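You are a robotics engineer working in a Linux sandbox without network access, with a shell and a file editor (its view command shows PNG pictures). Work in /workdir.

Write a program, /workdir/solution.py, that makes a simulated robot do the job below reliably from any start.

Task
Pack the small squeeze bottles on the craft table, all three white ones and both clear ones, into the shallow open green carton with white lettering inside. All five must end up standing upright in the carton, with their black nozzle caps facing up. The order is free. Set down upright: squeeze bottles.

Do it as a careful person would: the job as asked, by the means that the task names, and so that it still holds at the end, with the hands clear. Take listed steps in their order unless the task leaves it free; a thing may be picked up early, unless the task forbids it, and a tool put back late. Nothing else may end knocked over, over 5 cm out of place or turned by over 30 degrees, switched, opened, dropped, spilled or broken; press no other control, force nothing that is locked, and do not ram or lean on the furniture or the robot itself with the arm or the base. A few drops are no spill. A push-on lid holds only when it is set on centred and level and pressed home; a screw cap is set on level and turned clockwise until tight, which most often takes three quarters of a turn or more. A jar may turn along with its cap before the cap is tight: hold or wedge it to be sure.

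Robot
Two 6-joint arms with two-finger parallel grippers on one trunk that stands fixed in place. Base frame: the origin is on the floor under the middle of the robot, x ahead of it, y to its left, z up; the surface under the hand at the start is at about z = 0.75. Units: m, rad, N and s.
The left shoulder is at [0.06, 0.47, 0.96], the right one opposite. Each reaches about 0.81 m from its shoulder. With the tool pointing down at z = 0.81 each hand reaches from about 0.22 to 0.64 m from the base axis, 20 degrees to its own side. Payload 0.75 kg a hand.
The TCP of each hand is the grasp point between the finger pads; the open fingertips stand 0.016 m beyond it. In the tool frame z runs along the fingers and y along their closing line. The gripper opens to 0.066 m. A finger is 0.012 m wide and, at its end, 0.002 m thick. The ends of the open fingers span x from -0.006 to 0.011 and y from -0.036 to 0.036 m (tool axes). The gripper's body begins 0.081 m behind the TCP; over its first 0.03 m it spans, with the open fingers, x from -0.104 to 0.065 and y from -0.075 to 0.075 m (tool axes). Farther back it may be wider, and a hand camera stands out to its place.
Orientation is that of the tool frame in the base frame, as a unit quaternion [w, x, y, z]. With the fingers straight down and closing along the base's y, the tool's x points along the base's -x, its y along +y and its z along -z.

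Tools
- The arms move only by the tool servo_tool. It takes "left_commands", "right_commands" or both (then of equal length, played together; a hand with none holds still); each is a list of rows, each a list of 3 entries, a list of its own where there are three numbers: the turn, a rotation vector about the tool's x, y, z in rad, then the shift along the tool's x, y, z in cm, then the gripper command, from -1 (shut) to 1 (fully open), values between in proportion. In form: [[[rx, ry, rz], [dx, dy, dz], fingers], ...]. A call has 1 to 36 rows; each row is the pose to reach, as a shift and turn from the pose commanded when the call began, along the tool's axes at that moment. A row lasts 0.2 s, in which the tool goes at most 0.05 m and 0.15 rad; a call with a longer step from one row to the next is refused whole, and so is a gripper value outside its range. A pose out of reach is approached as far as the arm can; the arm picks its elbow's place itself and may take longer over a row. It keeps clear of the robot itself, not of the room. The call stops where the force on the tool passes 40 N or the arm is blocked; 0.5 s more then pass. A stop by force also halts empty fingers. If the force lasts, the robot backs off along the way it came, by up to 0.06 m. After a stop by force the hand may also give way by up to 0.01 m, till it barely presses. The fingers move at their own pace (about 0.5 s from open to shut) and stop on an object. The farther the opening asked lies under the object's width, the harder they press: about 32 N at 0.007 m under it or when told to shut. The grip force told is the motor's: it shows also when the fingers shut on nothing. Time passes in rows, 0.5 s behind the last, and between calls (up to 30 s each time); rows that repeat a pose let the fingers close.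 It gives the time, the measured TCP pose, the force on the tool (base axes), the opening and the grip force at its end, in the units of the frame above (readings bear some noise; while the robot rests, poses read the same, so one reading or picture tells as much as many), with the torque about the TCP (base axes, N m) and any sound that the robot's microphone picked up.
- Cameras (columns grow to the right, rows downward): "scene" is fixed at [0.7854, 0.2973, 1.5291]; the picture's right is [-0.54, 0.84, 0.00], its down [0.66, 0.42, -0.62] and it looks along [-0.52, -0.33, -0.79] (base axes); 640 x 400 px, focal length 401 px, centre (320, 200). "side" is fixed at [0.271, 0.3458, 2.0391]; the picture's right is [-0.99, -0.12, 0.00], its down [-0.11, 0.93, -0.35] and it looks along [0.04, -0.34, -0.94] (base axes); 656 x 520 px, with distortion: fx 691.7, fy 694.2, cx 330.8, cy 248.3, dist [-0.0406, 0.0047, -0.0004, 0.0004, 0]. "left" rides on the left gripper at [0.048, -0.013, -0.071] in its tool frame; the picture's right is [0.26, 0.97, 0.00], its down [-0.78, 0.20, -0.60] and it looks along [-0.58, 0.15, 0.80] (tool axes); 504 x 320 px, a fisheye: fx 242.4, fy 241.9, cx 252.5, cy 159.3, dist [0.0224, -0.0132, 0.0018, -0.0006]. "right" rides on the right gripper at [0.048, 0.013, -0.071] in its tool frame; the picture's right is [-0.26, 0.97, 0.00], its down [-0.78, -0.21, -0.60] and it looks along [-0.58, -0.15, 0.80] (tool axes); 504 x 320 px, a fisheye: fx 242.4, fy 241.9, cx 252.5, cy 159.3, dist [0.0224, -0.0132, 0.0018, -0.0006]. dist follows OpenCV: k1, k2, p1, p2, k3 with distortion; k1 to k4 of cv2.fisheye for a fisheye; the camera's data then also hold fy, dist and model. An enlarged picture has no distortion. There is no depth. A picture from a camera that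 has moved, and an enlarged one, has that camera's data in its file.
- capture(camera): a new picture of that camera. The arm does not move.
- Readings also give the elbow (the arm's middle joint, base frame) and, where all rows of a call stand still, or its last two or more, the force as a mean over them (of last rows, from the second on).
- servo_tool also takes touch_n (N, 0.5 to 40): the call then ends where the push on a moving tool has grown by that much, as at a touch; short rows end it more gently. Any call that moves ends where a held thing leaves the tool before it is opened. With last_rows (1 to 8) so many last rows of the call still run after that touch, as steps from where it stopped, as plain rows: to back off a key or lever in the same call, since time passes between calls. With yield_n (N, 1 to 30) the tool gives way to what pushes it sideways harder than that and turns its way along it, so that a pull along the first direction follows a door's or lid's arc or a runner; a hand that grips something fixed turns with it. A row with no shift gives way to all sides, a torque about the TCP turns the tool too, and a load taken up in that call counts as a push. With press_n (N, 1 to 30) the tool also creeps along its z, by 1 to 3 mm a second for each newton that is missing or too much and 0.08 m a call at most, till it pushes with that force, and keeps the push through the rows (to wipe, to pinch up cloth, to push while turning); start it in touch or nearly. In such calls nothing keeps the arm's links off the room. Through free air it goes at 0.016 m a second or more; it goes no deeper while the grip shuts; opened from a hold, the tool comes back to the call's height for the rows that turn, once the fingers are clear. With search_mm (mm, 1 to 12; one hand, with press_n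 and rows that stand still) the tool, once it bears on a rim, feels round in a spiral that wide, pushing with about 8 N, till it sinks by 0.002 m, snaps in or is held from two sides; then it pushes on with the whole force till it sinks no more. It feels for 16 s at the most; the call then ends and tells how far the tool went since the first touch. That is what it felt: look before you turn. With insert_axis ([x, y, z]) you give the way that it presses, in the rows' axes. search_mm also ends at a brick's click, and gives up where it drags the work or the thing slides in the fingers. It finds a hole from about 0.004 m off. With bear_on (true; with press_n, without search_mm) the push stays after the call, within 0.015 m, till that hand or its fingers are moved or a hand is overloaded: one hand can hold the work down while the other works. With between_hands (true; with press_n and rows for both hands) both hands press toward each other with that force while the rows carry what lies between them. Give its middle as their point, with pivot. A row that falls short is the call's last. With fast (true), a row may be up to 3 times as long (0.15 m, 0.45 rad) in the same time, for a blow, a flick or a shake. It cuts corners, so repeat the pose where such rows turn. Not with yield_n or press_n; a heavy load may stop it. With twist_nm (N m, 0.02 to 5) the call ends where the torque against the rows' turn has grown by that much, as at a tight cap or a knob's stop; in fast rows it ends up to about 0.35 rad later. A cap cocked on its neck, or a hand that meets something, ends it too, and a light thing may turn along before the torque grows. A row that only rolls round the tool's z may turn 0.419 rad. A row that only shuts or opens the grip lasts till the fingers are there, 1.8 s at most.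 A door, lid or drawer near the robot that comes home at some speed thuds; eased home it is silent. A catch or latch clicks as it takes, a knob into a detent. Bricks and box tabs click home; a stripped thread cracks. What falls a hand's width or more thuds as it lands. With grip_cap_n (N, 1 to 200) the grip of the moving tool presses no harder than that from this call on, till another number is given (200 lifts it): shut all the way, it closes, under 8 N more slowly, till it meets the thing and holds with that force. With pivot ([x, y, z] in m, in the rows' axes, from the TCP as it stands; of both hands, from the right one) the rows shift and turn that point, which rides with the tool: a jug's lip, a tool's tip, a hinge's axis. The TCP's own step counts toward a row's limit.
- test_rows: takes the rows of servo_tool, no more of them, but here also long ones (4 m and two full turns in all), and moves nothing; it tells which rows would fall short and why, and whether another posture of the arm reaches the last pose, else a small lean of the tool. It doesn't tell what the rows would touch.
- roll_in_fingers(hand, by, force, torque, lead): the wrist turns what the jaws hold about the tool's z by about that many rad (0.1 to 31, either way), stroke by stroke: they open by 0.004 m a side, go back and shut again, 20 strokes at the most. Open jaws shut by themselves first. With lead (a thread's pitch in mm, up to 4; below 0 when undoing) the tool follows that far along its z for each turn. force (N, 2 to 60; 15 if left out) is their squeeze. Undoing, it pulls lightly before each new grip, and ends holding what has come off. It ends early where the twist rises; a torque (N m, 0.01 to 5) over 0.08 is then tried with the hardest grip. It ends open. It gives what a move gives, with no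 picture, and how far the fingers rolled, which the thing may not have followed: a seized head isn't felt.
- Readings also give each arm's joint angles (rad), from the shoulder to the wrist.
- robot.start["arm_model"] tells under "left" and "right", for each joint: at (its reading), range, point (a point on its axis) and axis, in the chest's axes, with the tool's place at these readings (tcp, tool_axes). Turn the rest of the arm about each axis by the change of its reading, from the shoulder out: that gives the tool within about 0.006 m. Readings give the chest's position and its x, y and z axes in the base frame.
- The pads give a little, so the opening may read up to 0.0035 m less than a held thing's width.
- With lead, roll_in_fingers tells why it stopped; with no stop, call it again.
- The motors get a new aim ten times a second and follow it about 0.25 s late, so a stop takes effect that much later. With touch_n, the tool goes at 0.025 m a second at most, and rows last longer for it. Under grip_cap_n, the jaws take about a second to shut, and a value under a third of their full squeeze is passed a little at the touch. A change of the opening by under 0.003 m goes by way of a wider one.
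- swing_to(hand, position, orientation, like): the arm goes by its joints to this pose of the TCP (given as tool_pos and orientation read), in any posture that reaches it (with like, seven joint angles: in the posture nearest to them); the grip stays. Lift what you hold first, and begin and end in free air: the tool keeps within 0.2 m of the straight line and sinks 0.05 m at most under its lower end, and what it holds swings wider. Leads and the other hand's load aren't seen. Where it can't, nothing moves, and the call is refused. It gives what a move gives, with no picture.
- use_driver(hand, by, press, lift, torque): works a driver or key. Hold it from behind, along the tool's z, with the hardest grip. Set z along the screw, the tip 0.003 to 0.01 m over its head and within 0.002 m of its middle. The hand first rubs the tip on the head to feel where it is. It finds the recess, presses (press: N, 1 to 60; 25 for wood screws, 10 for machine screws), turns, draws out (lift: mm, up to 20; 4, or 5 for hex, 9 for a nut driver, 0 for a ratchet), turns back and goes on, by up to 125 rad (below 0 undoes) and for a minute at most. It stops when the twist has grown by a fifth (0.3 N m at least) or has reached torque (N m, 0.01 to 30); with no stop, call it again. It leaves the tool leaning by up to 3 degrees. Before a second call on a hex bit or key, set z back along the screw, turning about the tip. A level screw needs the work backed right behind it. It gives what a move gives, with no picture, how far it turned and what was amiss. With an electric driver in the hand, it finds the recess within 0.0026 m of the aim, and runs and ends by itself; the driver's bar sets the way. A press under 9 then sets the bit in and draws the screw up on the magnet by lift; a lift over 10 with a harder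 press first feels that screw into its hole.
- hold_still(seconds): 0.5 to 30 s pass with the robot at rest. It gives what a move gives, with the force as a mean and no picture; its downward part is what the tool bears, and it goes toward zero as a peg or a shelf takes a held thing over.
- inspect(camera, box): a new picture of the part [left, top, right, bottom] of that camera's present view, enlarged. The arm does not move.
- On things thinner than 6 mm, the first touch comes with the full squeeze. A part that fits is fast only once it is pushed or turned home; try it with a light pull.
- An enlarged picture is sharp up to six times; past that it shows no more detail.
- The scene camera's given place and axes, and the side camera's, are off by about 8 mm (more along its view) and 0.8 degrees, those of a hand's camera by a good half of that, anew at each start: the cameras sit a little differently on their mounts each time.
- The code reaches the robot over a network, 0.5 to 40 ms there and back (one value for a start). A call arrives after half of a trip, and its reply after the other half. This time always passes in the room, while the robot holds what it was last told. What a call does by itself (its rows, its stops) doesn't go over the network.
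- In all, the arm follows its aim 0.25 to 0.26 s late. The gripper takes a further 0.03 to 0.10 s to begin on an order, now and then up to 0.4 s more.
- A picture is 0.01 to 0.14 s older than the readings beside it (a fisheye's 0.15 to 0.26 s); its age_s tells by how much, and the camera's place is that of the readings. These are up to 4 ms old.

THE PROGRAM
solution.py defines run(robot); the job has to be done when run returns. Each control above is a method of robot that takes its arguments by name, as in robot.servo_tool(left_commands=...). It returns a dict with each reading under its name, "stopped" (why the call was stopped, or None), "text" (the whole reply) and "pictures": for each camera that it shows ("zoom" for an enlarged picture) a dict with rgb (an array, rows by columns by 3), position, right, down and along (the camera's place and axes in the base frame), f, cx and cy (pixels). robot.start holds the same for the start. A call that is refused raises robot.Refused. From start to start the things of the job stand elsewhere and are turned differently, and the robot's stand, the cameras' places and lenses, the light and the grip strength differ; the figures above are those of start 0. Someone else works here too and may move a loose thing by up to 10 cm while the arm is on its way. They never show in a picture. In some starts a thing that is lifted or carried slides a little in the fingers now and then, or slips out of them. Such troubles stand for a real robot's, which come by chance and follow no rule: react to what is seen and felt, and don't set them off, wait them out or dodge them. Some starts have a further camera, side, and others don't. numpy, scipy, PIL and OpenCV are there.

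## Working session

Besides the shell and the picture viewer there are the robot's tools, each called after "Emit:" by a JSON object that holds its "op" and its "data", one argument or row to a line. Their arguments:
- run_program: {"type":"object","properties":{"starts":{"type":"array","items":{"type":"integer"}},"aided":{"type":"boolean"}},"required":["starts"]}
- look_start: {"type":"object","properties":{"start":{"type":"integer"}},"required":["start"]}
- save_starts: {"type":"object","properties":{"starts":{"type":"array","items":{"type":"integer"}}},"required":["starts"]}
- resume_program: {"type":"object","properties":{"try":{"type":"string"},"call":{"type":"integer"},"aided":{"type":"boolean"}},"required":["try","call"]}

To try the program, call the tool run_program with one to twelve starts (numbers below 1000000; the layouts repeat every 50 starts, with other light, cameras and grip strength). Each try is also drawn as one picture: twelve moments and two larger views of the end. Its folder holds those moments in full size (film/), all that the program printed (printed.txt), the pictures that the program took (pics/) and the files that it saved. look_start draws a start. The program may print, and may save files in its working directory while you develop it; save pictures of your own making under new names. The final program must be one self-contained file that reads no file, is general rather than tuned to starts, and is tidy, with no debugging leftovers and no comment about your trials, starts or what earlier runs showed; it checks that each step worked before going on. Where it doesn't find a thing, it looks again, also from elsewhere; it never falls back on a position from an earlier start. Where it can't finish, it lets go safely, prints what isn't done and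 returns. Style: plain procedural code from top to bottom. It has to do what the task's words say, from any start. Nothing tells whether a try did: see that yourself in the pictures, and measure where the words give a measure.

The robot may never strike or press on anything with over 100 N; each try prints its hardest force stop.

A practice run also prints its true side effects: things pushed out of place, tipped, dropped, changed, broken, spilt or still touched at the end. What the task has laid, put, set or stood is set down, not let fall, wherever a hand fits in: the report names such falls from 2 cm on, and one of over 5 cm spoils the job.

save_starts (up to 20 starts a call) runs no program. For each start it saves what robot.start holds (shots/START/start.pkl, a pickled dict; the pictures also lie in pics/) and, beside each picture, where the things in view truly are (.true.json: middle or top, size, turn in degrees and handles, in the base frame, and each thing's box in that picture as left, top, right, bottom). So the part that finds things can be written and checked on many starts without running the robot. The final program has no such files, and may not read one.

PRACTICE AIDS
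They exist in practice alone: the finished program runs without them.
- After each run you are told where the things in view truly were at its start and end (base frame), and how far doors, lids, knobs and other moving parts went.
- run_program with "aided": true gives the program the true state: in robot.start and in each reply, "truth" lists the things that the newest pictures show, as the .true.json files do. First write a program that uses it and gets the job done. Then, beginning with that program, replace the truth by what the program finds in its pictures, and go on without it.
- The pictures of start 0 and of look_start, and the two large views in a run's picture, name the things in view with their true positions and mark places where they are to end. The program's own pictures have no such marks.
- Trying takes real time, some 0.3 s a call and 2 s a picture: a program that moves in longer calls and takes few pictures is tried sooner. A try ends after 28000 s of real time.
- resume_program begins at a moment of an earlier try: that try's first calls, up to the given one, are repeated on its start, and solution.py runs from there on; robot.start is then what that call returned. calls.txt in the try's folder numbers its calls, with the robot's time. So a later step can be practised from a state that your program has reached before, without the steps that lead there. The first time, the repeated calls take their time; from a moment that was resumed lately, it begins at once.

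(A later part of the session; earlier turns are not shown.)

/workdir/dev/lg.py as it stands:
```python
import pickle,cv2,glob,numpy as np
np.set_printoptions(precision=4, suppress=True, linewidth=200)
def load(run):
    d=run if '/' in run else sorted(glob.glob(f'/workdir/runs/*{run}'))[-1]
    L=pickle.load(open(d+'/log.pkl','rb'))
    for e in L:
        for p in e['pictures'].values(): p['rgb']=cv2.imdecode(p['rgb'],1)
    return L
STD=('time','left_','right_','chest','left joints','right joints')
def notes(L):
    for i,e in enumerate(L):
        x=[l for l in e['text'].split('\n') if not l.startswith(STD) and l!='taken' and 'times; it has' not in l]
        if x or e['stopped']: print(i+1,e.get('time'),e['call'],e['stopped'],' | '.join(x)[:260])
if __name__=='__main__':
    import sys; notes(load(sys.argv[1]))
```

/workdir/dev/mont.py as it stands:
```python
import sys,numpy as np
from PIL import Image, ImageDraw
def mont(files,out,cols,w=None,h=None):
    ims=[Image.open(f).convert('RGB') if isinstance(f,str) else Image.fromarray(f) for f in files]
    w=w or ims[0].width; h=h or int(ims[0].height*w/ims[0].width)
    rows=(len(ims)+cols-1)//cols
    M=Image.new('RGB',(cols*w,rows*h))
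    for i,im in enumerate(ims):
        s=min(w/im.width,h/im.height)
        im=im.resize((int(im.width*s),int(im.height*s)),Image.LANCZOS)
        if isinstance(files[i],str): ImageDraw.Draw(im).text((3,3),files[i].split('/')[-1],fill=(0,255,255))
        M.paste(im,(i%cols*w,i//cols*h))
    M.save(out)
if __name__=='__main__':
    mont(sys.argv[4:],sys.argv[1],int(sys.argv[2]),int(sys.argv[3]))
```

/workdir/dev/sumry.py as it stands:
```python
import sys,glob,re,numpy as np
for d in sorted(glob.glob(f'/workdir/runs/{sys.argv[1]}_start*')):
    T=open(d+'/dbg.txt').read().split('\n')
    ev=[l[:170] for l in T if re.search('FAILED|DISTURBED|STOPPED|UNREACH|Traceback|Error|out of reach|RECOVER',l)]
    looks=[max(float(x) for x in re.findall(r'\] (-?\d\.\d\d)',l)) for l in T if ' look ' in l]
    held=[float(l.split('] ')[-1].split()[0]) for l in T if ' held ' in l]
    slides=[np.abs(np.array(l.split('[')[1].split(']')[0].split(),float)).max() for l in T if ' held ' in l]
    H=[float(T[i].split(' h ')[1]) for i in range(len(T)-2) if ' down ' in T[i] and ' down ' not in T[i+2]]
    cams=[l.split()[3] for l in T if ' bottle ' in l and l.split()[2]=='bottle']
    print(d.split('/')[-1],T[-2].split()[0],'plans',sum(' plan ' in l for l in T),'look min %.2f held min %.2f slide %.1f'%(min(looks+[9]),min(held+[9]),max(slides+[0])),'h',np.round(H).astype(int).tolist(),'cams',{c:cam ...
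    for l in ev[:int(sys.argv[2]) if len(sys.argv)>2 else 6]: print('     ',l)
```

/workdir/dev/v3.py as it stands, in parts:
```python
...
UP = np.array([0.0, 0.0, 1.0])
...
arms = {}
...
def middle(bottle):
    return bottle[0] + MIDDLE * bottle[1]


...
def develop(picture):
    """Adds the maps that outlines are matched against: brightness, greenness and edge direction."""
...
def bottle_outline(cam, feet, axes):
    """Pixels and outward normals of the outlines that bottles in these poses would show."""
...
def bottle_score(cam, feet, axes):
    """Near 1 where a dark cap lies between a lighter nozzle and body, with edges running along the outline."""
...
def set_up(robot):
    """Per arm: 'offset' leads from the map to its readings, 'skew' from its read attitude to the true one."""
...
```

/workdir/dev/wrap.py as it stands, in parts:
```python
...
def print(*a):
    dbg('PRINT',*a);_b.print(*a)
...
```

```bash
cd /workdir && cat runs/009_start101/dbg.txt | sed -n 20,75p | cut -c1-220
```

```text
  30.9 #18 move right [ 0.29   -0.4701  1.06    0.      0.      0.    ] err [-3.5 -0.5  0.2] F [-8.2, -0.1, -6.9] w 0.0661 
  34.4 #19 move right [ 0.4895 -0.0429  0.985   0.7828  0.      0.4   ] err [ 0.2 -2.8  3. ] F [-16.6, -16.7, -4.9] w 0.0661 
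  35.3 #20 move right [ 0.4895 -0.0429  0.9482  0.7828  0.      0.4   ] err [ 1.1 -1.3  7.7] F [2.8, 1.4, 5.8] w 0.0661 
  36.3 #22 align right [ 15.6 -16.5   1.4] [ 1.5  1.7 -1.1] 0.6521085 offset [ 15.6 -16.5   1.4]
  37.5 #23 move right [ 0.4895 -0.0429  1.      0.7629  0.0384  0.397 ] err [ 0.3 -1.6  0.6] F [-15.9, -15.6, -6.2] w 0.0661 
  41.0 #24 move right [ 0.29   -0.4701  1.06    0.      0.      0.    ] err [ 2.   0.6 -0.8] F [9.7, 0.4, 3.1] w 0.0661 
  43.7 #25 move right [ 0.1744 -0.6696  1.06   -1.05    0.      0.    ] err [-1.7  3.1 -4.2] F [-3.9, 8.1, -4.8] w 0.0661 
  43.7 #26 carton side [0.5842 0.013  0.0482] 0.84183764
  43.7 #26 bottle side [ 0.2579 -0.1854  0.7499] 0.8161 0.8161
  43.7 #26 plan 21.25 left [ 0.3929  0.1992  0.806  -1.9888  0.      1.1345] [ 0.6445  0.0774  0.8301 -0.8527 -0.      1.1345]
  48.2 #28 move left [0.29   0.4699 1.06   0.     0.     0.    ] err [-5.6  0.8 -0.9] F [-10.5, 1.5, -8.3] w 0.0598 
  55.4 #29 move left [ 0.4829  0.3433  0.985  -1.9888  0.      1.1345] err [-1.7  1.8  1.6] F [-20.8, -1.6, -1.8] w 0.0598 
  56.5 #30 move left [ 0.4829  0.3433  0.8919 -1.9888  0.      1.1345] err [ 1.4 -0.2  7.8] F [5.4, 1.0, 3.8] w 0.0598 
  58.1 #33 look 0.04 tcp [0.4841 0.343  0.8978] [ 15. -17.  11.][-1.3  3.1] 0.90 [ 15. -17.  11.][-1.2  3.4] 0.90 [ 15. -17.  11.][-1.2  3.6] 0.90 [ 15. -17.  11.][-1.3  3.5] 0.90
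  59.2 #34 move left [ 0.4947  0.3351  0.8938 -1.9888 -0.      1.1345] err [-1.4  0.5  2.1] F [-18.3, -0.5, 2.0] w 0.0598 
  61.3 #35 move left [ 0.4488  0.2315  0.836  -1.9888 -0.      1.1345] err [ 2.5 -0.7  6.2] F [5.8, 0.3, 4.2] w 0.0598 
  62.3 #37 look 0.016 tcp [0.451  0.2308 0.8418] [0. 1. 1.][0.4 0.1] 0.78 [ -7. -13.   3.][3.9 4.2] 0.77
  63.6 #38 move left [ 0.4325  0.1998  0.819  -1.9888 -0.      1.1345] err [ 2.8 -1.   7.3] F [6.2, -0.3, 3.6] w 0.0598 
  64.6 #40 look 0.01 tcp [0.4351 0.1987 0.8261] [0. 0. 1.][-0.1 -0. ] 0.73 [10.  8. -0.][2.  0.5] 0.36
  65.9 #41 move left [ 0.4193  0.1714  0.8041 -1.9888 -0.      1.1345] err [ 3.7 -1.3  6.8] F [5.6, -1.4, 3.5] w 0.0598 
  66.9 #43 look 0.01 tcp [0.4228 0.17   0.8106] [-4. -6.  1.][2.3 3.5] 0.69 [-6. -9. -6.][-0.5 -1.3] 0.21
  67.7 #44 move left [ 0.4164  0.169   0.8054 -1.9888 -0.      1.1345] err [ 2.6 -1.1  3.3] F [8.4, -1.0, 0.4] w 0.0598 
  68.5 #45 move left [ 0.4172  0.1687  0.8086 -1.9888 -0.      1.1345] err [ 1.4 -0.7 -0.1] F [6.5, -1.0, -2.7] w 0.0598 
  69.2 #46 move left [ 0.4185  0.1682  0.8121 -1.9888 -0.      1.1345] err [ 0.  -0.3 -3.6] F [6.2, -1.2, -4.3] w 0.0598 
  71.9 #47 move left [ 0.4185  0.1682  0.8121 -1.9888 -0.      1.1345] err [-0.4 -0.3 -3.5] F [6.8, -2.3, 0.4] w 0.0315 
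  74.6 #48 move left [ 0.4185  0.1682  0.995  -1.9888  0.      1.1345] err [ -1.1   0.3 -14.4] F [-2.7, -0.1, -9.6] w 0.0315 
  77.7 #49 move left [ 0.6599  0.0544  0.985  -0.8527 -0.0072  1.1398] err [-1.3  1.8 -0.4] F [-21.0, 10.1, 2.6] w 0.0314 
  78.7 #51 held [-8.   2.6  9.6] local [-0.9  1.7  2.4] axis [-7.7  4.7] 0.7294 w 0.0314 footz 0.9352
  80.5 #52 move left [ 0.6583  0.0559  0.9652 -0.8482 -0.0587  0.9819] err [-0.7  0.6  0.1] F [-27.6, 14.3, -1.4] w 0.0314 
  83.2 #54 move left [ 0.6571  0.0575  0.8561 -0.8482 -0.0587  0.9819] err [ 0.4 -1.   7.2] F [1.2, 1.1, 4.7] w 0.0314 
  84.8 #57 held [ 5.1  0.2 -4.8] local [ 3.2  1.8 -0.9] axis [ 1.1 -1.5] 0.6677 w 0.0314 footz 0.8089
  84.8 #57 align left [-0.2  0.2 -0.2] [-0.6 -1.  -0. ] 0.16835515 offset [ 16.2 -21.4   1.2]
  84.8 #57 goal [0.6437 0.0783 0.774 ] local [0.069 0.033]
  86.3 #58 move left [ 0.6603  0.055   0.8425 -0.849  -0.0622  1.0168] err [-3.3 -1.3 -0.5] F [-18.2, 9.5, 8.2] w 0.0314 
  87.0 #59 move left [ 0.6636  0.0553  0.848  -0.849  -0.0622  1.0168] err [-2.2 -1.5 -0.1] F [-21.8, 9.7, 7.7] w 0.0314 
  87.9 #60 move left [ 0.6636  0.0553  0.842  -0.849  -0.0622  1.0168] err [-2.  -1.6  0.4] F [-21.0, 9.5, 7.5] w 0.0314 
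  87.9 #60 down 5.5 h 14.84
  89.0 #61 move left [ 0.6636  0.0553  0.836  -0.849  -0.0622  1.0168] err [-2.1 -1.8  1. ] F [-11.4, 7.0, 6.8] w 0.0314 
  89.0 #61 down 5.4 h 9.443
  90.0 #62 move left [ 0.6636  0.0553  0.83   -0.849  -0.0622  1.0168] err [-2.2 -1.8  1.1] F [-14.0, 6.4, 7.1] w 0.0314 
  90.0 #62 down 5.9 h 3.543
  90.9 #63 move left [ 0.6636  0.0553  0.824  -0.849  -0.0622  1.0168] err [-1.3 -2.3  6.6] F [-17.9, 9.1, 12.3] w 0.0314 
  90.9 #63 down 0.5 h 3.043
  92.4 #64 move left [ 0.6636  0.0553  0.824  -0.849  -0.0622  1.0168] err [-0.9 -1.3  4.3] F [-6.1, 3.4, 6.2] w 0.0603 
  96.1 #65 move left [ 0.5602  0.1823  0.94   -0.849  -0.0622  1.0168] err [  0.6  -1.5 -12.8] F [15.8, -8.0, -6.2] w 0.0603 
  97.2 #66 move left [ 0.5602  0.1823  1.     -0.849  -0.0622  1.0168] err [ -2.4   0.5 -19.5] F [-1.9, -1.2, -7.0] w 0.0603 
 101.7 #67 move left [0.29   0.4699 1.06   0.     0.     0.    ] err [ 2.   0.  -1.1] F [9.3, -1.6, 1.8] w 0.0662 
 104.5 #68 move left [0.1744 0.6694 1.06   1.05   0.     0.    ] err [-2.6 -3.2 -5. ] F [-3.7, -9.6, -7.6] w 0.0662 
 104.5 #69 carton scene [0.5766 0.0426 0.0383] 0.76844317
 104.5 #69 bottle scene [0.399  0.0246 0.7498] 0.9202 0.9202
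 104.5 #69 bottle scene [0.272  0.1971 0.75  ] 0.8208 0.8208
 104.5 #69 bottle scene [0.6325 0.0793 0.7735] 0.7736 0.7736
 104.5 #69 bottle scene [ 0.6225 -0.0795  0.7498] 0.7728 0.7728
 104.5 #70 bottle scene [ 0.2514 -0.1879  0.75  ] 0.6561 0.7016
 104.5 #71 carton side [0.5846 0.0127 0.0471] 0.81491965
 104.5 #71 bottle side [ 0.2586 -0.1851  0.7499] 0.8175 0.8175
```

```bash
cd /workdir && cat > dev/ih.py <<'EOF'
import sys; sys.path.insert(0,'/workdir/dev')
import numpy as np, cv2, importlib, types
from lg import load
import mont
def prep(mod,run):
    V=importlib.import_module(mod); V.dbg=lambda *a:None
    L=load(run); V.arms.clear()
    V.set_up(types.SimpleNamespace(start=L[0]))
    return V,L
def toolcam(V,L,n,hand):
    return dict(V.develop(L[n-1]['pictures'][hand]),name=hand,range=.42,lean=.04,**V.arms[hand]['mount'])
def show(V,cam,bottles,k=2):
    im=cv2.resize((255*(cam['rgb']/255.)**0.8).astype(np.uint8),None,fx=k,fy=k,interpolation=cv2.INTER_CUBIC)
    for b,c in zip(bottles,[(255,0,0),(0,0,255),(0,255,0),(255,0,255)]):
        uv,n=V.bottle_outline(cam,b[0][None],b[1])
        for q in uv[0]:
            if np.abs(q).max()<3000: cv2.circle(im,tuple((q*k).round().astype(int)),1,c,-1)
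    return im
EOF
cat > t22.py <<'EOF'
from dev.ih import *
ims=[]
for run,hand,ns,tilt in (('009_start101','left',(40,43,51,57),1.1345),('009_start117',None,(122,128),None)):
    V,L=prep('v3',run)
    for n in ns:
        h=hand or list(L[n-1]['pictures'])[0]
        cam=toolcam(V,L,n,h)
        ims.append(show(V,cam,[]))
mont.mont(ims,'/tmp/a.png',2,900)
EOF
python3 t22.py; grep -E " plan | look " runs/009_start117/dbg.txt | sed -n 11,15p | cut -c1-220
```

```text
 147.1 #101 plan 5.586 left [ 0.3603  0.0744  0.8085 -1.7033  0.      0.4887] [ 0.531   0.0466  0.8325 -0.4717 -0.      0.4887]
 158.5 #108 look 0.04 tcp [0.3743 0.1446 0.9309] [ 2. -9.  0.][-0.4  1.3] 0.90 [ 2. -9.  1.][-0.4  1.5] 0.90 [ 2. -9.  1.][-0.3  1.6] 0.90 [ 3. 38. -0.][-0.4  0.5] 0.26
 161.2 #111 look 0.016 tcp [0.3727 0.1177 0.8811] [2. 0. 1.][-0.1 -0.2] 0.92 [2. 0. 1.][-0.  -0.2] 0.92
 163.6 #114 look 0.01 tcp [0.368  0.101  0.8419] [ 1. -1.  0.][-0.1 -0. ] 0.94 [ 1. -1.  0.][-0.1 -0.1] 0.94
 165.7 #117 look 0.01 tcp [0.3694 0.0812 0.8147] [ 0. -0.  0.][-0.  -0.1] 0.84 [-0. -0.  0.][ 0.  -0.1] 0.84
```

View /tmp/a.png

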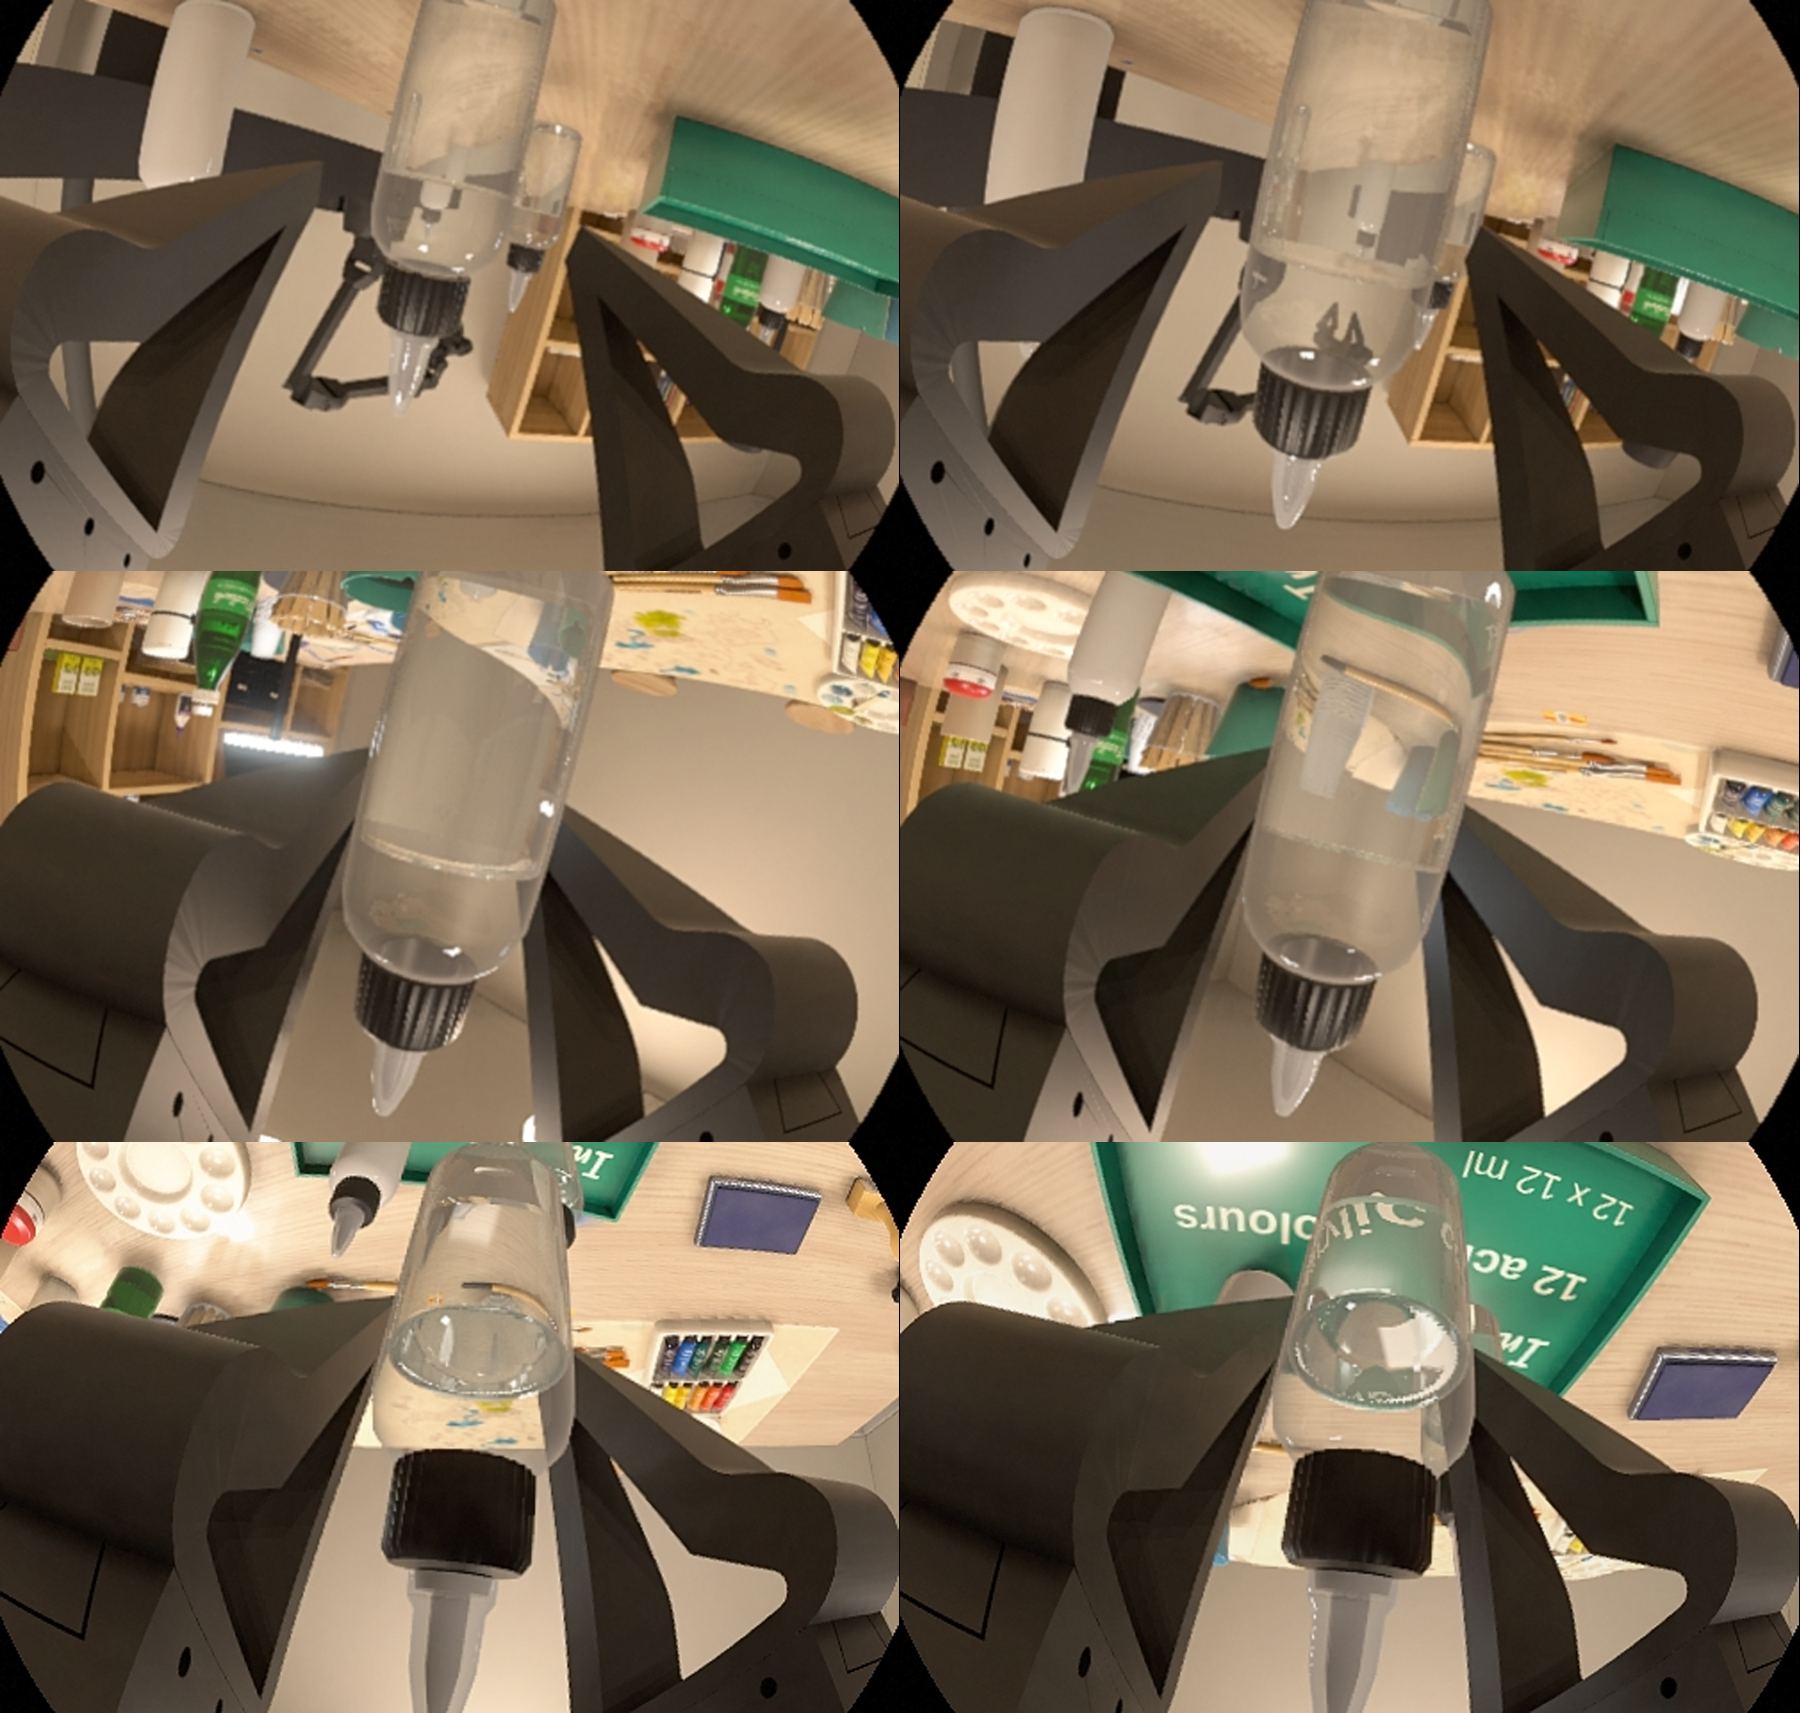

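```bash
cd /workdir && cat > dev/replay.py <<'EOF'
import sys; sys.path.insert(0,'/workdir/dev')
import numpy as np, cv2, importlib, types, pickle
from lg import load
class Refused(Exception): pass
class Fake:
    def __init__(s,L): s.L=L; s.i=1; s.start=L[0]; s.Refused=Refused
    def __getattr__(s,n):
        def f(**k):
            e=s.L[s.i]; s.i+=1
            assert e['call']==n,(s.i,e['call'],n)
            return e
        return f
if __name__=='__main__':
    import v3 as V
    V.dbg=lambda *a:None
    out=[]
    for run in sys.argv[2:]:
        L=load(run); R=Fake(L); V.arms.clear()
        cl,si=V.check_load,V.sight
        def check_load(robot,hand):
            ld=V.arms[hand]['load']; r=cl(robot,hand)
            out.append(dict(kind='held',run=run,n=R.i,hand=hand,guess=ld,fit=V.arms[hand]['load'],mount=V.arms[hand]['mount'],pic=L[R.i-1]['pictures'][hand],up=V.UP@(V.arms[hand]['rot']@V.arms[hand]['skew'])))
            return r
        def sight(robot,hand,bottle,radius,level):
            sk=V.arms[hand]['skew']; r=si(robot,hand,bottle,radius,level); a=V.arms[hand]
            out.append(dict(kind='look',run=run,n=R.i,hand=hand,guess=bottle,fit=r,mount=a['mount'],pic=L[R.i-1]['pictures'][hand],pos=a['pos'],axes=a['rot']@sk,radius=radius,level=level))
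            return r
        V.check_load,V.sight=check_load,sight
        try: V.run(R)
        except Exception as e: print(run,'ERR',repr(e)[:200])
        V.check_load,V.sight=cl,si
    pickle.dump(out,open(sys.argv[1],'wb'))
EOF
(time python3 dev/replay.py ihA.pkl 009_start100 009_start101 009_start104 009_start108) 2>&1 | tail -8 &
(time python3 dev/replay.py ihB.pkl 009_start112 009_start117 009_start118 009_start119) 2>&1 | tail -8; wait; ls -la ih*.pkl
```

```text
5 of 5 bottles stand in the carton.
5 of 5 bottles stand in the carton.
5 of 5 bottles stand in the carton.
5 of 5 bottles stand in the carton.

real	1m42.469s
user	1m39.594s
sys	0m2.006s
5 of 5 bottles stand in the carton.
5 of 5 bottles stand in the carton.
5 of 5 bottles stand in the carton.
5 of 5 bottles stand in the carton.

real	1m50.881s
user	1m48.423s
sys	0m1.734s
-rw-r--r-- 1 agent agent 58155185 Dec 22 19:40 ihA.pkl
-rw-r--r-- 1 agent agent 58155149 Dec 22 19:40 ihB.pkl
```

```bash
cd /workdir && cat > t23.py <<'EOF'
from dev.ih import *
import pickle, v3 as V
from v3 import *
D=pickle.load(open('ihA.pkl','rb'))+pickle.load(open('ihB.pkl','rb'))
S=[]
for i,d in enumerate(D):
    if d['kind']=='held':
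        if D[i-1]['kind']=='look': ref=d['guess']
        p=d['pic']; S.append(dict(run=d['run'],n=d['n'],pic=p,mount=d['mount'],ref=ref,fit=d['fit'],up=d['up']))
for s in S:
    r,f=s['ref'],s['fit']
    print(s['run'],s['n'],np.round(1000*middle(r),1),np.round(np.degrees([np.arctan2(-r[1][0],-r[1][2]),r[1][1]]),1),'fit-ref',np.round(1000*(middle(f)-middle(r)),1),np.round(np.degrees([np.arctan2(-f[1][0],-f[1][2])-np.arctan2(-r[1][0],-r[1][2]),f[1][1]]),1),'y',round(1000*middle(f)[1],1))
pickle.dump(S,open('heldset.pkl','wb'))
pickle.dump([d for d in D if d['kind']=='look'],open('lookset.pkl','wb'))
EOF
python3 t23.py; rm ihA.pkl ihB.pkl
```

```text
009_start100 43 [7.7 1.  1.1] [45.1 -1.1] fit-ref [ 1.4 -1.2 -1.2] [-0.8 -0.4] y -0.2
009_start100 49 [7.7 1.  1.1] [45.1 -1.1] fit-ref [ 1.6 -1.1 -1.3] [-0.6 -0.5] y -0.1
009_start100 83 [6.9 0.6 4.3] [36.4 -0.1] fit-ref [ 1.   1.7 -0.4] [-0.7 -1.7] y 2.4
009_start100 89 [6.9 0.6 4.3] [36.4 -0.1] fit-ref [ 1.   1.7 -0.4] [-0.5 -1.6] y 2.4
009_start100 122 [7.9 0.2 6.4] [20.4 -0.1] fit-ref [1.6 1.7 2.7] [-3.5 -0.1] y 1.9
009_start100 128 [7.9 0.2 6.4] [20.4 -0.1] fit-ref [1.6 1.7 2.7] [-3.3 -0.2] y 1.9
009_start100 161 [ 7.  -0.   1.6] [45.6 -0.6] fit-ref [ 1.1  0.2 -0.6] [ 0.3 -0.8] y 0.1
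009_start100 167 [ 7.  -0.   1.6] [45.6 -0.6] fit-ref [ 1.5  0.2 -0.8] [ 0.9 -0.8] y 0.2
009_start100 199 [ 8.6 -2.5  3.5] [36.5  0.2] fit-ref [ 0.3  2.1 -0.3] [0.1 0.2] y -0.5
009_start100 205 [ 8.6 -2.5  3.5] [36.5  0.2] fit-ref [ 0.3  2.1 -0.3] [0.2 0. ] y -0.4
009_start101 51 [ 3.2  1.8 -0.4] [65.3 -0.4] fit-ref [-4.1 -0.   2.8] [-9.  -3.4] y 1.7
009_start101 57 [ 3.2  1.8 -0.4] [65.3 -0.4] fit-ref [ 0.   0.  -0.5] [-7.  -3.6] y 1.8
009_start101 94 [ 7.7 -2.4  3.1] [45.   0.5] fit-ref [ 0.5  2.6 -0.4] [-0.4  0.8] y 0.2
009_start101 100 [ 7.7 -2.4  3.1] [45.   0.5] fit-ref [ 0.6  2.7 -0.5] [-0.2  0.7] y 0.3
009_start101 134 [8.2 0.3 6.5] [27.9  0.1] fit-ref [-0.2  0.2 -0.2] [0.2 0.3] y 0.5
009_start101 140 [8.2 0.3 6.5] [27.9  0.1] fit-ref [-0.2  0.2 -0.2] [0.  0.2] y 0.5
009_start101 175 [8.8 0.  2.4] [55.3 -0.2] fit-ref [ 0.2 -0.1  0.6] [-2.2  0.2] y -0.1
009_start101 182 [8.8 0.  2.4] [55.3 -0.2] fit-ref [-0.4 -0.2  0.2] [-1.8  0.2] y -0.2
009_start101 220 [7.  1.1 4.5] [36.3 -1.1] fit-ref [ 0.4 -1.2 -0.3] [ 0.  -0.8] y -0.1
009_start101 226 [7.  1.1 4.5] [36.3 -1.1] fit-ref [ 0.1 -1.3 -0.2] [-0.2 -0.7] y -0.2
009_start104 45 [7.8 2.5 2.1] [45.1 -1. ] fit-ref [ 0.8 -2.8 -1. ] [-0.4 -0.9] y -0.3
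009_start104 51 [7.8 2.5 2.1] [45.1 -1. ] fit-ref [ 0.8 -2.9 -1. ] [-0.5 -0.8] y -0.3
009_start104 86 [7.6 1.9 2.9] [45.7  0.2] fit-ref [ 1.2 -2.  -1.4] [-0.4 -0.1] y -0.0
009_start104 92 [7.6 1.9 2.9] [45.7  0.2] fit-ref [ 1.3 -2.  -1.5] [-0.4 -0.1] y -0.0
009_start104 127 [ 6.7 -2.2  4.2] [36.4 -0. ] fit-ref [ 0.4  2.4 -0.2] [-0.3 -0.1] y 0.2
009_start104 133 [ 6.7 -2.2  4.2] [36.4 -0. ] fit-ref [ 0.4  2.4 -0.2] [-0.3 -0.3] y 0.3
009_start104 173 [9.4 3.1 4.8] [36.4 -0.2] fit-ref [-0.3 -3.4 -0.3] [-1.9  0.1] y -0.2
009_start104 179 [9.4 3.1 4.8] [36.4 -0.2] fit-ref [-0.2 -3.3 -0.4] [-1.9  0. ] y -0.1
009_start104 217 [ 7.5 -0.7  4.6] [28.4  0.3] fit-ref [ 0.   1.3 -0.1] [-1.  -0.1] y 0.5
009_start104 223 [ 7.5 -0.7  4.6] [28.4  0.3] fit-ref [-0.1  1.3  0.2] [-0.8  0. ] y 0.6
009_start108 44 [7.1 0.6 2.2] [44.9 -0. ] fit-ref [ 0.5 -0.3 -0.4] [-1.5 -0.3] y 0.4
009_start108 50 [7.1 0.6 2.2] [44.9 -0. ] fit-ref [ 0.3 -0.3 -0.4] [-1.2 -0.2] y 0.4
009_start108 83 [5.4 0.3 4.2] [36.3 -0.6] fit-ref [-0.5 -0.1  0.1] [-0.5 -0.3] y 0.2
009_start108 89 [5.4 0.3 4.2] [36.3 -0.6] fit-ref [-0.5 -0.1  0.1] [-0.4 -0.3] y 0.2
009_start108 126 [ 9.2 -1.6  4.5] [36.   0.1] fit-ref [-0.1  1.7 -0. ] [-1.2 -0.2] y 0.1
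009_start108 132 [ 9.2 -1.6  4.5] [36.   0.1] fit-ref [-0.1  1.7 -0. ] [-1.3 -0.3] y 0.1
009_start108 170 [8.6 2.8 1.7] [45.5 -0.2] fit-ref [ 0.2 -2.8 -0.2] [ 0.3 -0.5] y 0.1
009_start108 176 [8.6 2.8 1.7] [45.5 -0.2] fit-ref [ 0.3 -2.7 -0.3] [ 0.3 -0.5] y 0.1
009_start108 212 [ 8.5 -0.2  4.9] [20.6 -0.3] fit-ref [-0.5  0.4 -0.2] [ 0.2 -0.7] y 0.2
009_start108 218 [ 8.5 -0.2  4.9] [20.6 -0.3] fit-ref [-0.3  0.4 -0.3] [ 0.1 -0.9] y 0.3
009_start112 44 [7.4 1.1 4.2] [35.3 -0.5] fit-ref [-0.3 -0.8  0.3] [-1.1 -0.7] y 0.2
009_start112 50 [7.4 1.1 4.2] [35.3 -0.5] fit-ref [-0.2 -0.8  0.2] [-1.  -0.7] y 0.3
009_start112 82 [ 4.7 -2.5  6.8] [20.7 -0.5] fit-ref [ 0.6  2.7 -0.3] [-0.6  0.1] y 0.2
009_start112 88 [ 4.7 -2.5  6.8] [20.7 -0.5] fit-ref [ 1.4  2.8 -0.6] [-0.7  0.2] y 0.3
009_start112 122 [7.2 1.2 6.8] [19.9 -0.6] fit-ref [ 0.2 -1.5 -0.2] [-0.7  0.2] y -0.3
009_start112 128 [7.2 1.2 6.8] [19.9 -0.6] fit-ref [ 0.2 -1.5 -0.1] [-0.7  0.2] y -0.3
009_start112 161 [8.8 0.4 4.7] [28.2 -0.8] fit-ref [-1.   0.4  0.4] [-1.4 -0.5] y 0.8
009_start112 167 [8.8 0.4 4.7] [28.2 -0.8] fit-ref [-1.   0.4  0.5] [-1.5 -0.6] y 0.8
009_start112 199 [ 4.1 -0.7  6.5] [10.8  0.3] fit-ref [-0.2  1.2 -0.4] [-2.1  0.2] y 0.4
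009_start112 205 [ 4.1 -0.7  6.5] [10.8  0.3] fit-ref [-0.   0.7 -0.3] [-1.8  0.6] y -0.1
009_start117 45 [ 7.7 -2.4  2.3] [45.1  0.3] fit-ref [ 0.7  2.7 -0.6] [-0.8 -0.3] y 0.3
009_start117 51 [ 7.7 -2.4  2.3] [45.1  0.3] fit-ref [ 1.   2.7 -0.8] [-0.5 -0.5] y 0.3
009_start117 83 [ 8.1 -0.3  1.8] [45.7  0.3] fit-ref [-0.1  0.9 -0.2] [-0.8 -0.1] y 0.6
009_start117 89 [ 8.1 -0.3  1.8] [45.7  0.3] fit-ref [-0.1  0.9 -0.3] [-0.6  0. ] y 0.6
009_start117 122 [ 7.6 -1.   5.3] [27.8  0.4] fit-ref [-7.9  4.4  4.1] [-8.9 -3.1] y 3.4
009_start117 128 [ 7.6 -1.   5.3] [27.8  0.4] fit-ref [-9.1  0.5  5.2] [-9.7  1. ] y -0.5
009_start117 164 [ 7.7 -0.9  4.5] [36.4 -0.3] fit-ref [-0.1  0.5  0.2] [-0.9 -0.2] y -0.4
009_start117 170 [ 7.7 -0.9  4.5] [36.4 -0.3] fit-ref [-0.2  0.5  0.2] [-1.  -0.2] y -0.4
009_start117 203 [ 7.8 -0.8  4.9] [28.4  0.2] fit-ref [-0.1  1.3 -0.3] [-0.6 -0.7] y 0.5
009_start117 209 [ 7.8 -0.8  4.9] [28.4  0.2] fit-ref [-0.1  1.3 -0.3] [-0.6 -0.7] y 0.5
009_start118 43 [8.8 0.4 7.4] [20.4 -0.5] fit-ref [ 0.2 -0.1 -0.3] [-1.4 -0.9] y 0.2
009_start118 49 [8.8 0.4 7.4] [20.4 -0.5] fit-ref [ 0.3 -0.1 -0.3] [-1.3 -0.9] y 0.2
009_start118 81 [ 1.6 -0.3  4.8] [10.3  0.3] fit-ref [-0.2  0.3  0.2] [-1.3 -0. ] y 0.1
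009_start118 87 [ 1.6 -0.3  4.8] [10.3  0.3] fit-ref [-0.2  0.3  0.2] [-1.2 -0. ] y 0.1
009_start118 120 [ 4.1 -0.2  6.7] [10.8  0.1] fit-ref [ 0.1  0.2 -0.1] [-1.5  0.2] y 0.1
009_start118 126 [ 4.1 -0.2  6.7] [10.8  0.1] fit-ref [ 0.1  0.2 -0.1] [-1.4  0.2] y 0.0
009_start118 159 [ 6.5 -1.7  3.4] [36.2  0.6] fit-ref [ 0.5  2.  -0.3] [-0.2 -0.3] y 0.3
009_start118 165 [ 6.5 -1.7  3.4] [36.2  0.6] fit-ref [ 0.4  1.9 -0.2] [ 0.1 -0.3] y 0.2
009_start118 197 [7.5 0.9 6.5] [20.2  0.6] fit-ref [ 0.4 -0.7 -0.3] [-2.1 -0.1] y 0.2
009_start118 203 [7.5 0.9 6.5] [20.2  0.6] fit-ref [ 0.3 -0.6 -0.2] [-2.  -0.4] y 0.3
009_start119 45 [7.4 0.1 3.5] [36.6 -0.3] fit-ref [ 0.2  0.2 -0.2] [ 0.3 -0.4] y 0.2
009_start119 51 [7.4 0.1 3.5] [36.6 -0.3] fit-ref [ 0.3  0.2 -0.1] [ 0.8 -0.3] y 0.3
009_start119 86 [6.  0.6 4.8] [36.5  0.6] fit-ref [ 0.2 -0.5  0. ] [0.6 0.8] y 0.1
009_start119 92 [6.  0.6 4.8] [36.5  0.6] fit-ref [ 0.1 -0.5  0. ] [0.6 0.8] y 0.1
009_start119 127 [5.6 0.9 4.9] [28.6 -0.2] fit-ref [-0.9 -0.9 -0.2] [-0.6  0.1] y -0.0
009_start119 133 [5.6 0.9 4.9] [28.6 -0.2] fit-ref [-0.8 -0.9 -0.2] [-0.6  0.1] y -0.0
009_start119 169 [ 6.5 -0.   8.4] [20.5 -0. ] fit-ref [ 0.2  0.  -0.8] [-1.2 -0.4] y -0.0
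009_start119 175 [ 6.5 -0.   8.4] [20.5 -0. ] fit-ref [ 0.2 -0.  -0.7] [-1.  -0.4] y -0.1
009_start119 211 [ 8.7 -2.3  5.5] [28.6  0.8] fit-ref [0.4 2.8 0. ] [0.  0.8] y 0.5
009_start119 217 [ 8.7 -2.3  5.5] [28.6  0.8] fit-ref [0.4 2.8 0. ] [0.1 0.7] y 0.5
```

```bash
cd /workdir && cat > t24.py <<'EOF'
from dev.ih import *
import pickle, v3 as V
from v3 import *
S=pickle.load(open('heldset.pkl','rb'))
ims=[]
for s in S:
    if (s['run'][-3:],s['n']) in (('117',122),('117',128),('101',51),('100',122)):
        cam=dict(develop(s['pic']),**s['mount'])
        r=s['ref']; r=(r[0]-middle(r)*[0,1,0],r[1])
        print(s['run'],s['n'],bottle_score(cam,r[0][None],r[1]),bottle_score(cam,s['fit'][0][None],s['fit'][1]))
        ims.append(show(V,cam,[r,s['fit']],4)[:,500:1500])
mont.mont(ims,'/tmp/a.png',2,800)
EOF
python3 t24.py; python3 dev/sumry.py 009
```

```text
009_start100 122 [0.1019] [0.8195]
009_start101 51 [0.3777] [0.7294]
009_start117 122 [0.7293] [0.7817]
009_start117 128 [0.8183] [0.7339]
009_start100 294.3 plans 5 look min 0.66 held min 0.82 slide 3.6 h [1, -1, 0, 0, -2] cams {'scene': 30}
009_start101 314.9 plans 5 look min 0.69 held min 0.67 slide 9.6 h [3, 1, 1, 0, 0] cams {'scene': 30, 'side': 7}
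009_start104 306.0 plans 6 look min 0.76 held min 0.78 slide 3.5 h [0, 2, 1, -1, -2] cams {'scene': 30, 'side': 5}
        41.7 #23 UNREACHABLE right hand would fall short: row 6, 7, 8, 9, 10, 11, 12, 13, 14, 15, 16 (row 6: joint 6 at its end (1 is at the shoulder); short by 0.013 m and 1.2
        41.7 #24 UNREACHABLE right hand would fall short: row 6, 7, 8, 9, 10, 11, 12, 13, 14, 15 (row 6: joint 6 at its end (1 is at the shoulder); short by 0.013 m and 1.222 r
009_start108 306.5 plans 5 look min 0.80 held min 0.81 slide 2.5 h [3, 1, 1, 3, 6] cams {'scene': 30, 'side': 4}
009_start112 287.6 plans 5 look min 0.80 held min 0.84 slide 2.2 h [1, 0, 0, 1, 0] cams {'scene': 30}
009_start117 301.1 plans 5 look min 0.76 held min 0.73 slide 15.1 h [2, -1, -1, 2, 3] cams {'scene': 30}
009_start118 284.7 plans 5 look min 0.69 held min 0.78 slide 2.8 h [3, 0, 0, 1, 0] cams {'scene': 30}
009_start119 302.2 plans 5 look min 0.73 held min 0.80 slide 2.8 h [0, 1, 0, 1, -1] cams {'scene': 20, 'side': 14}
```

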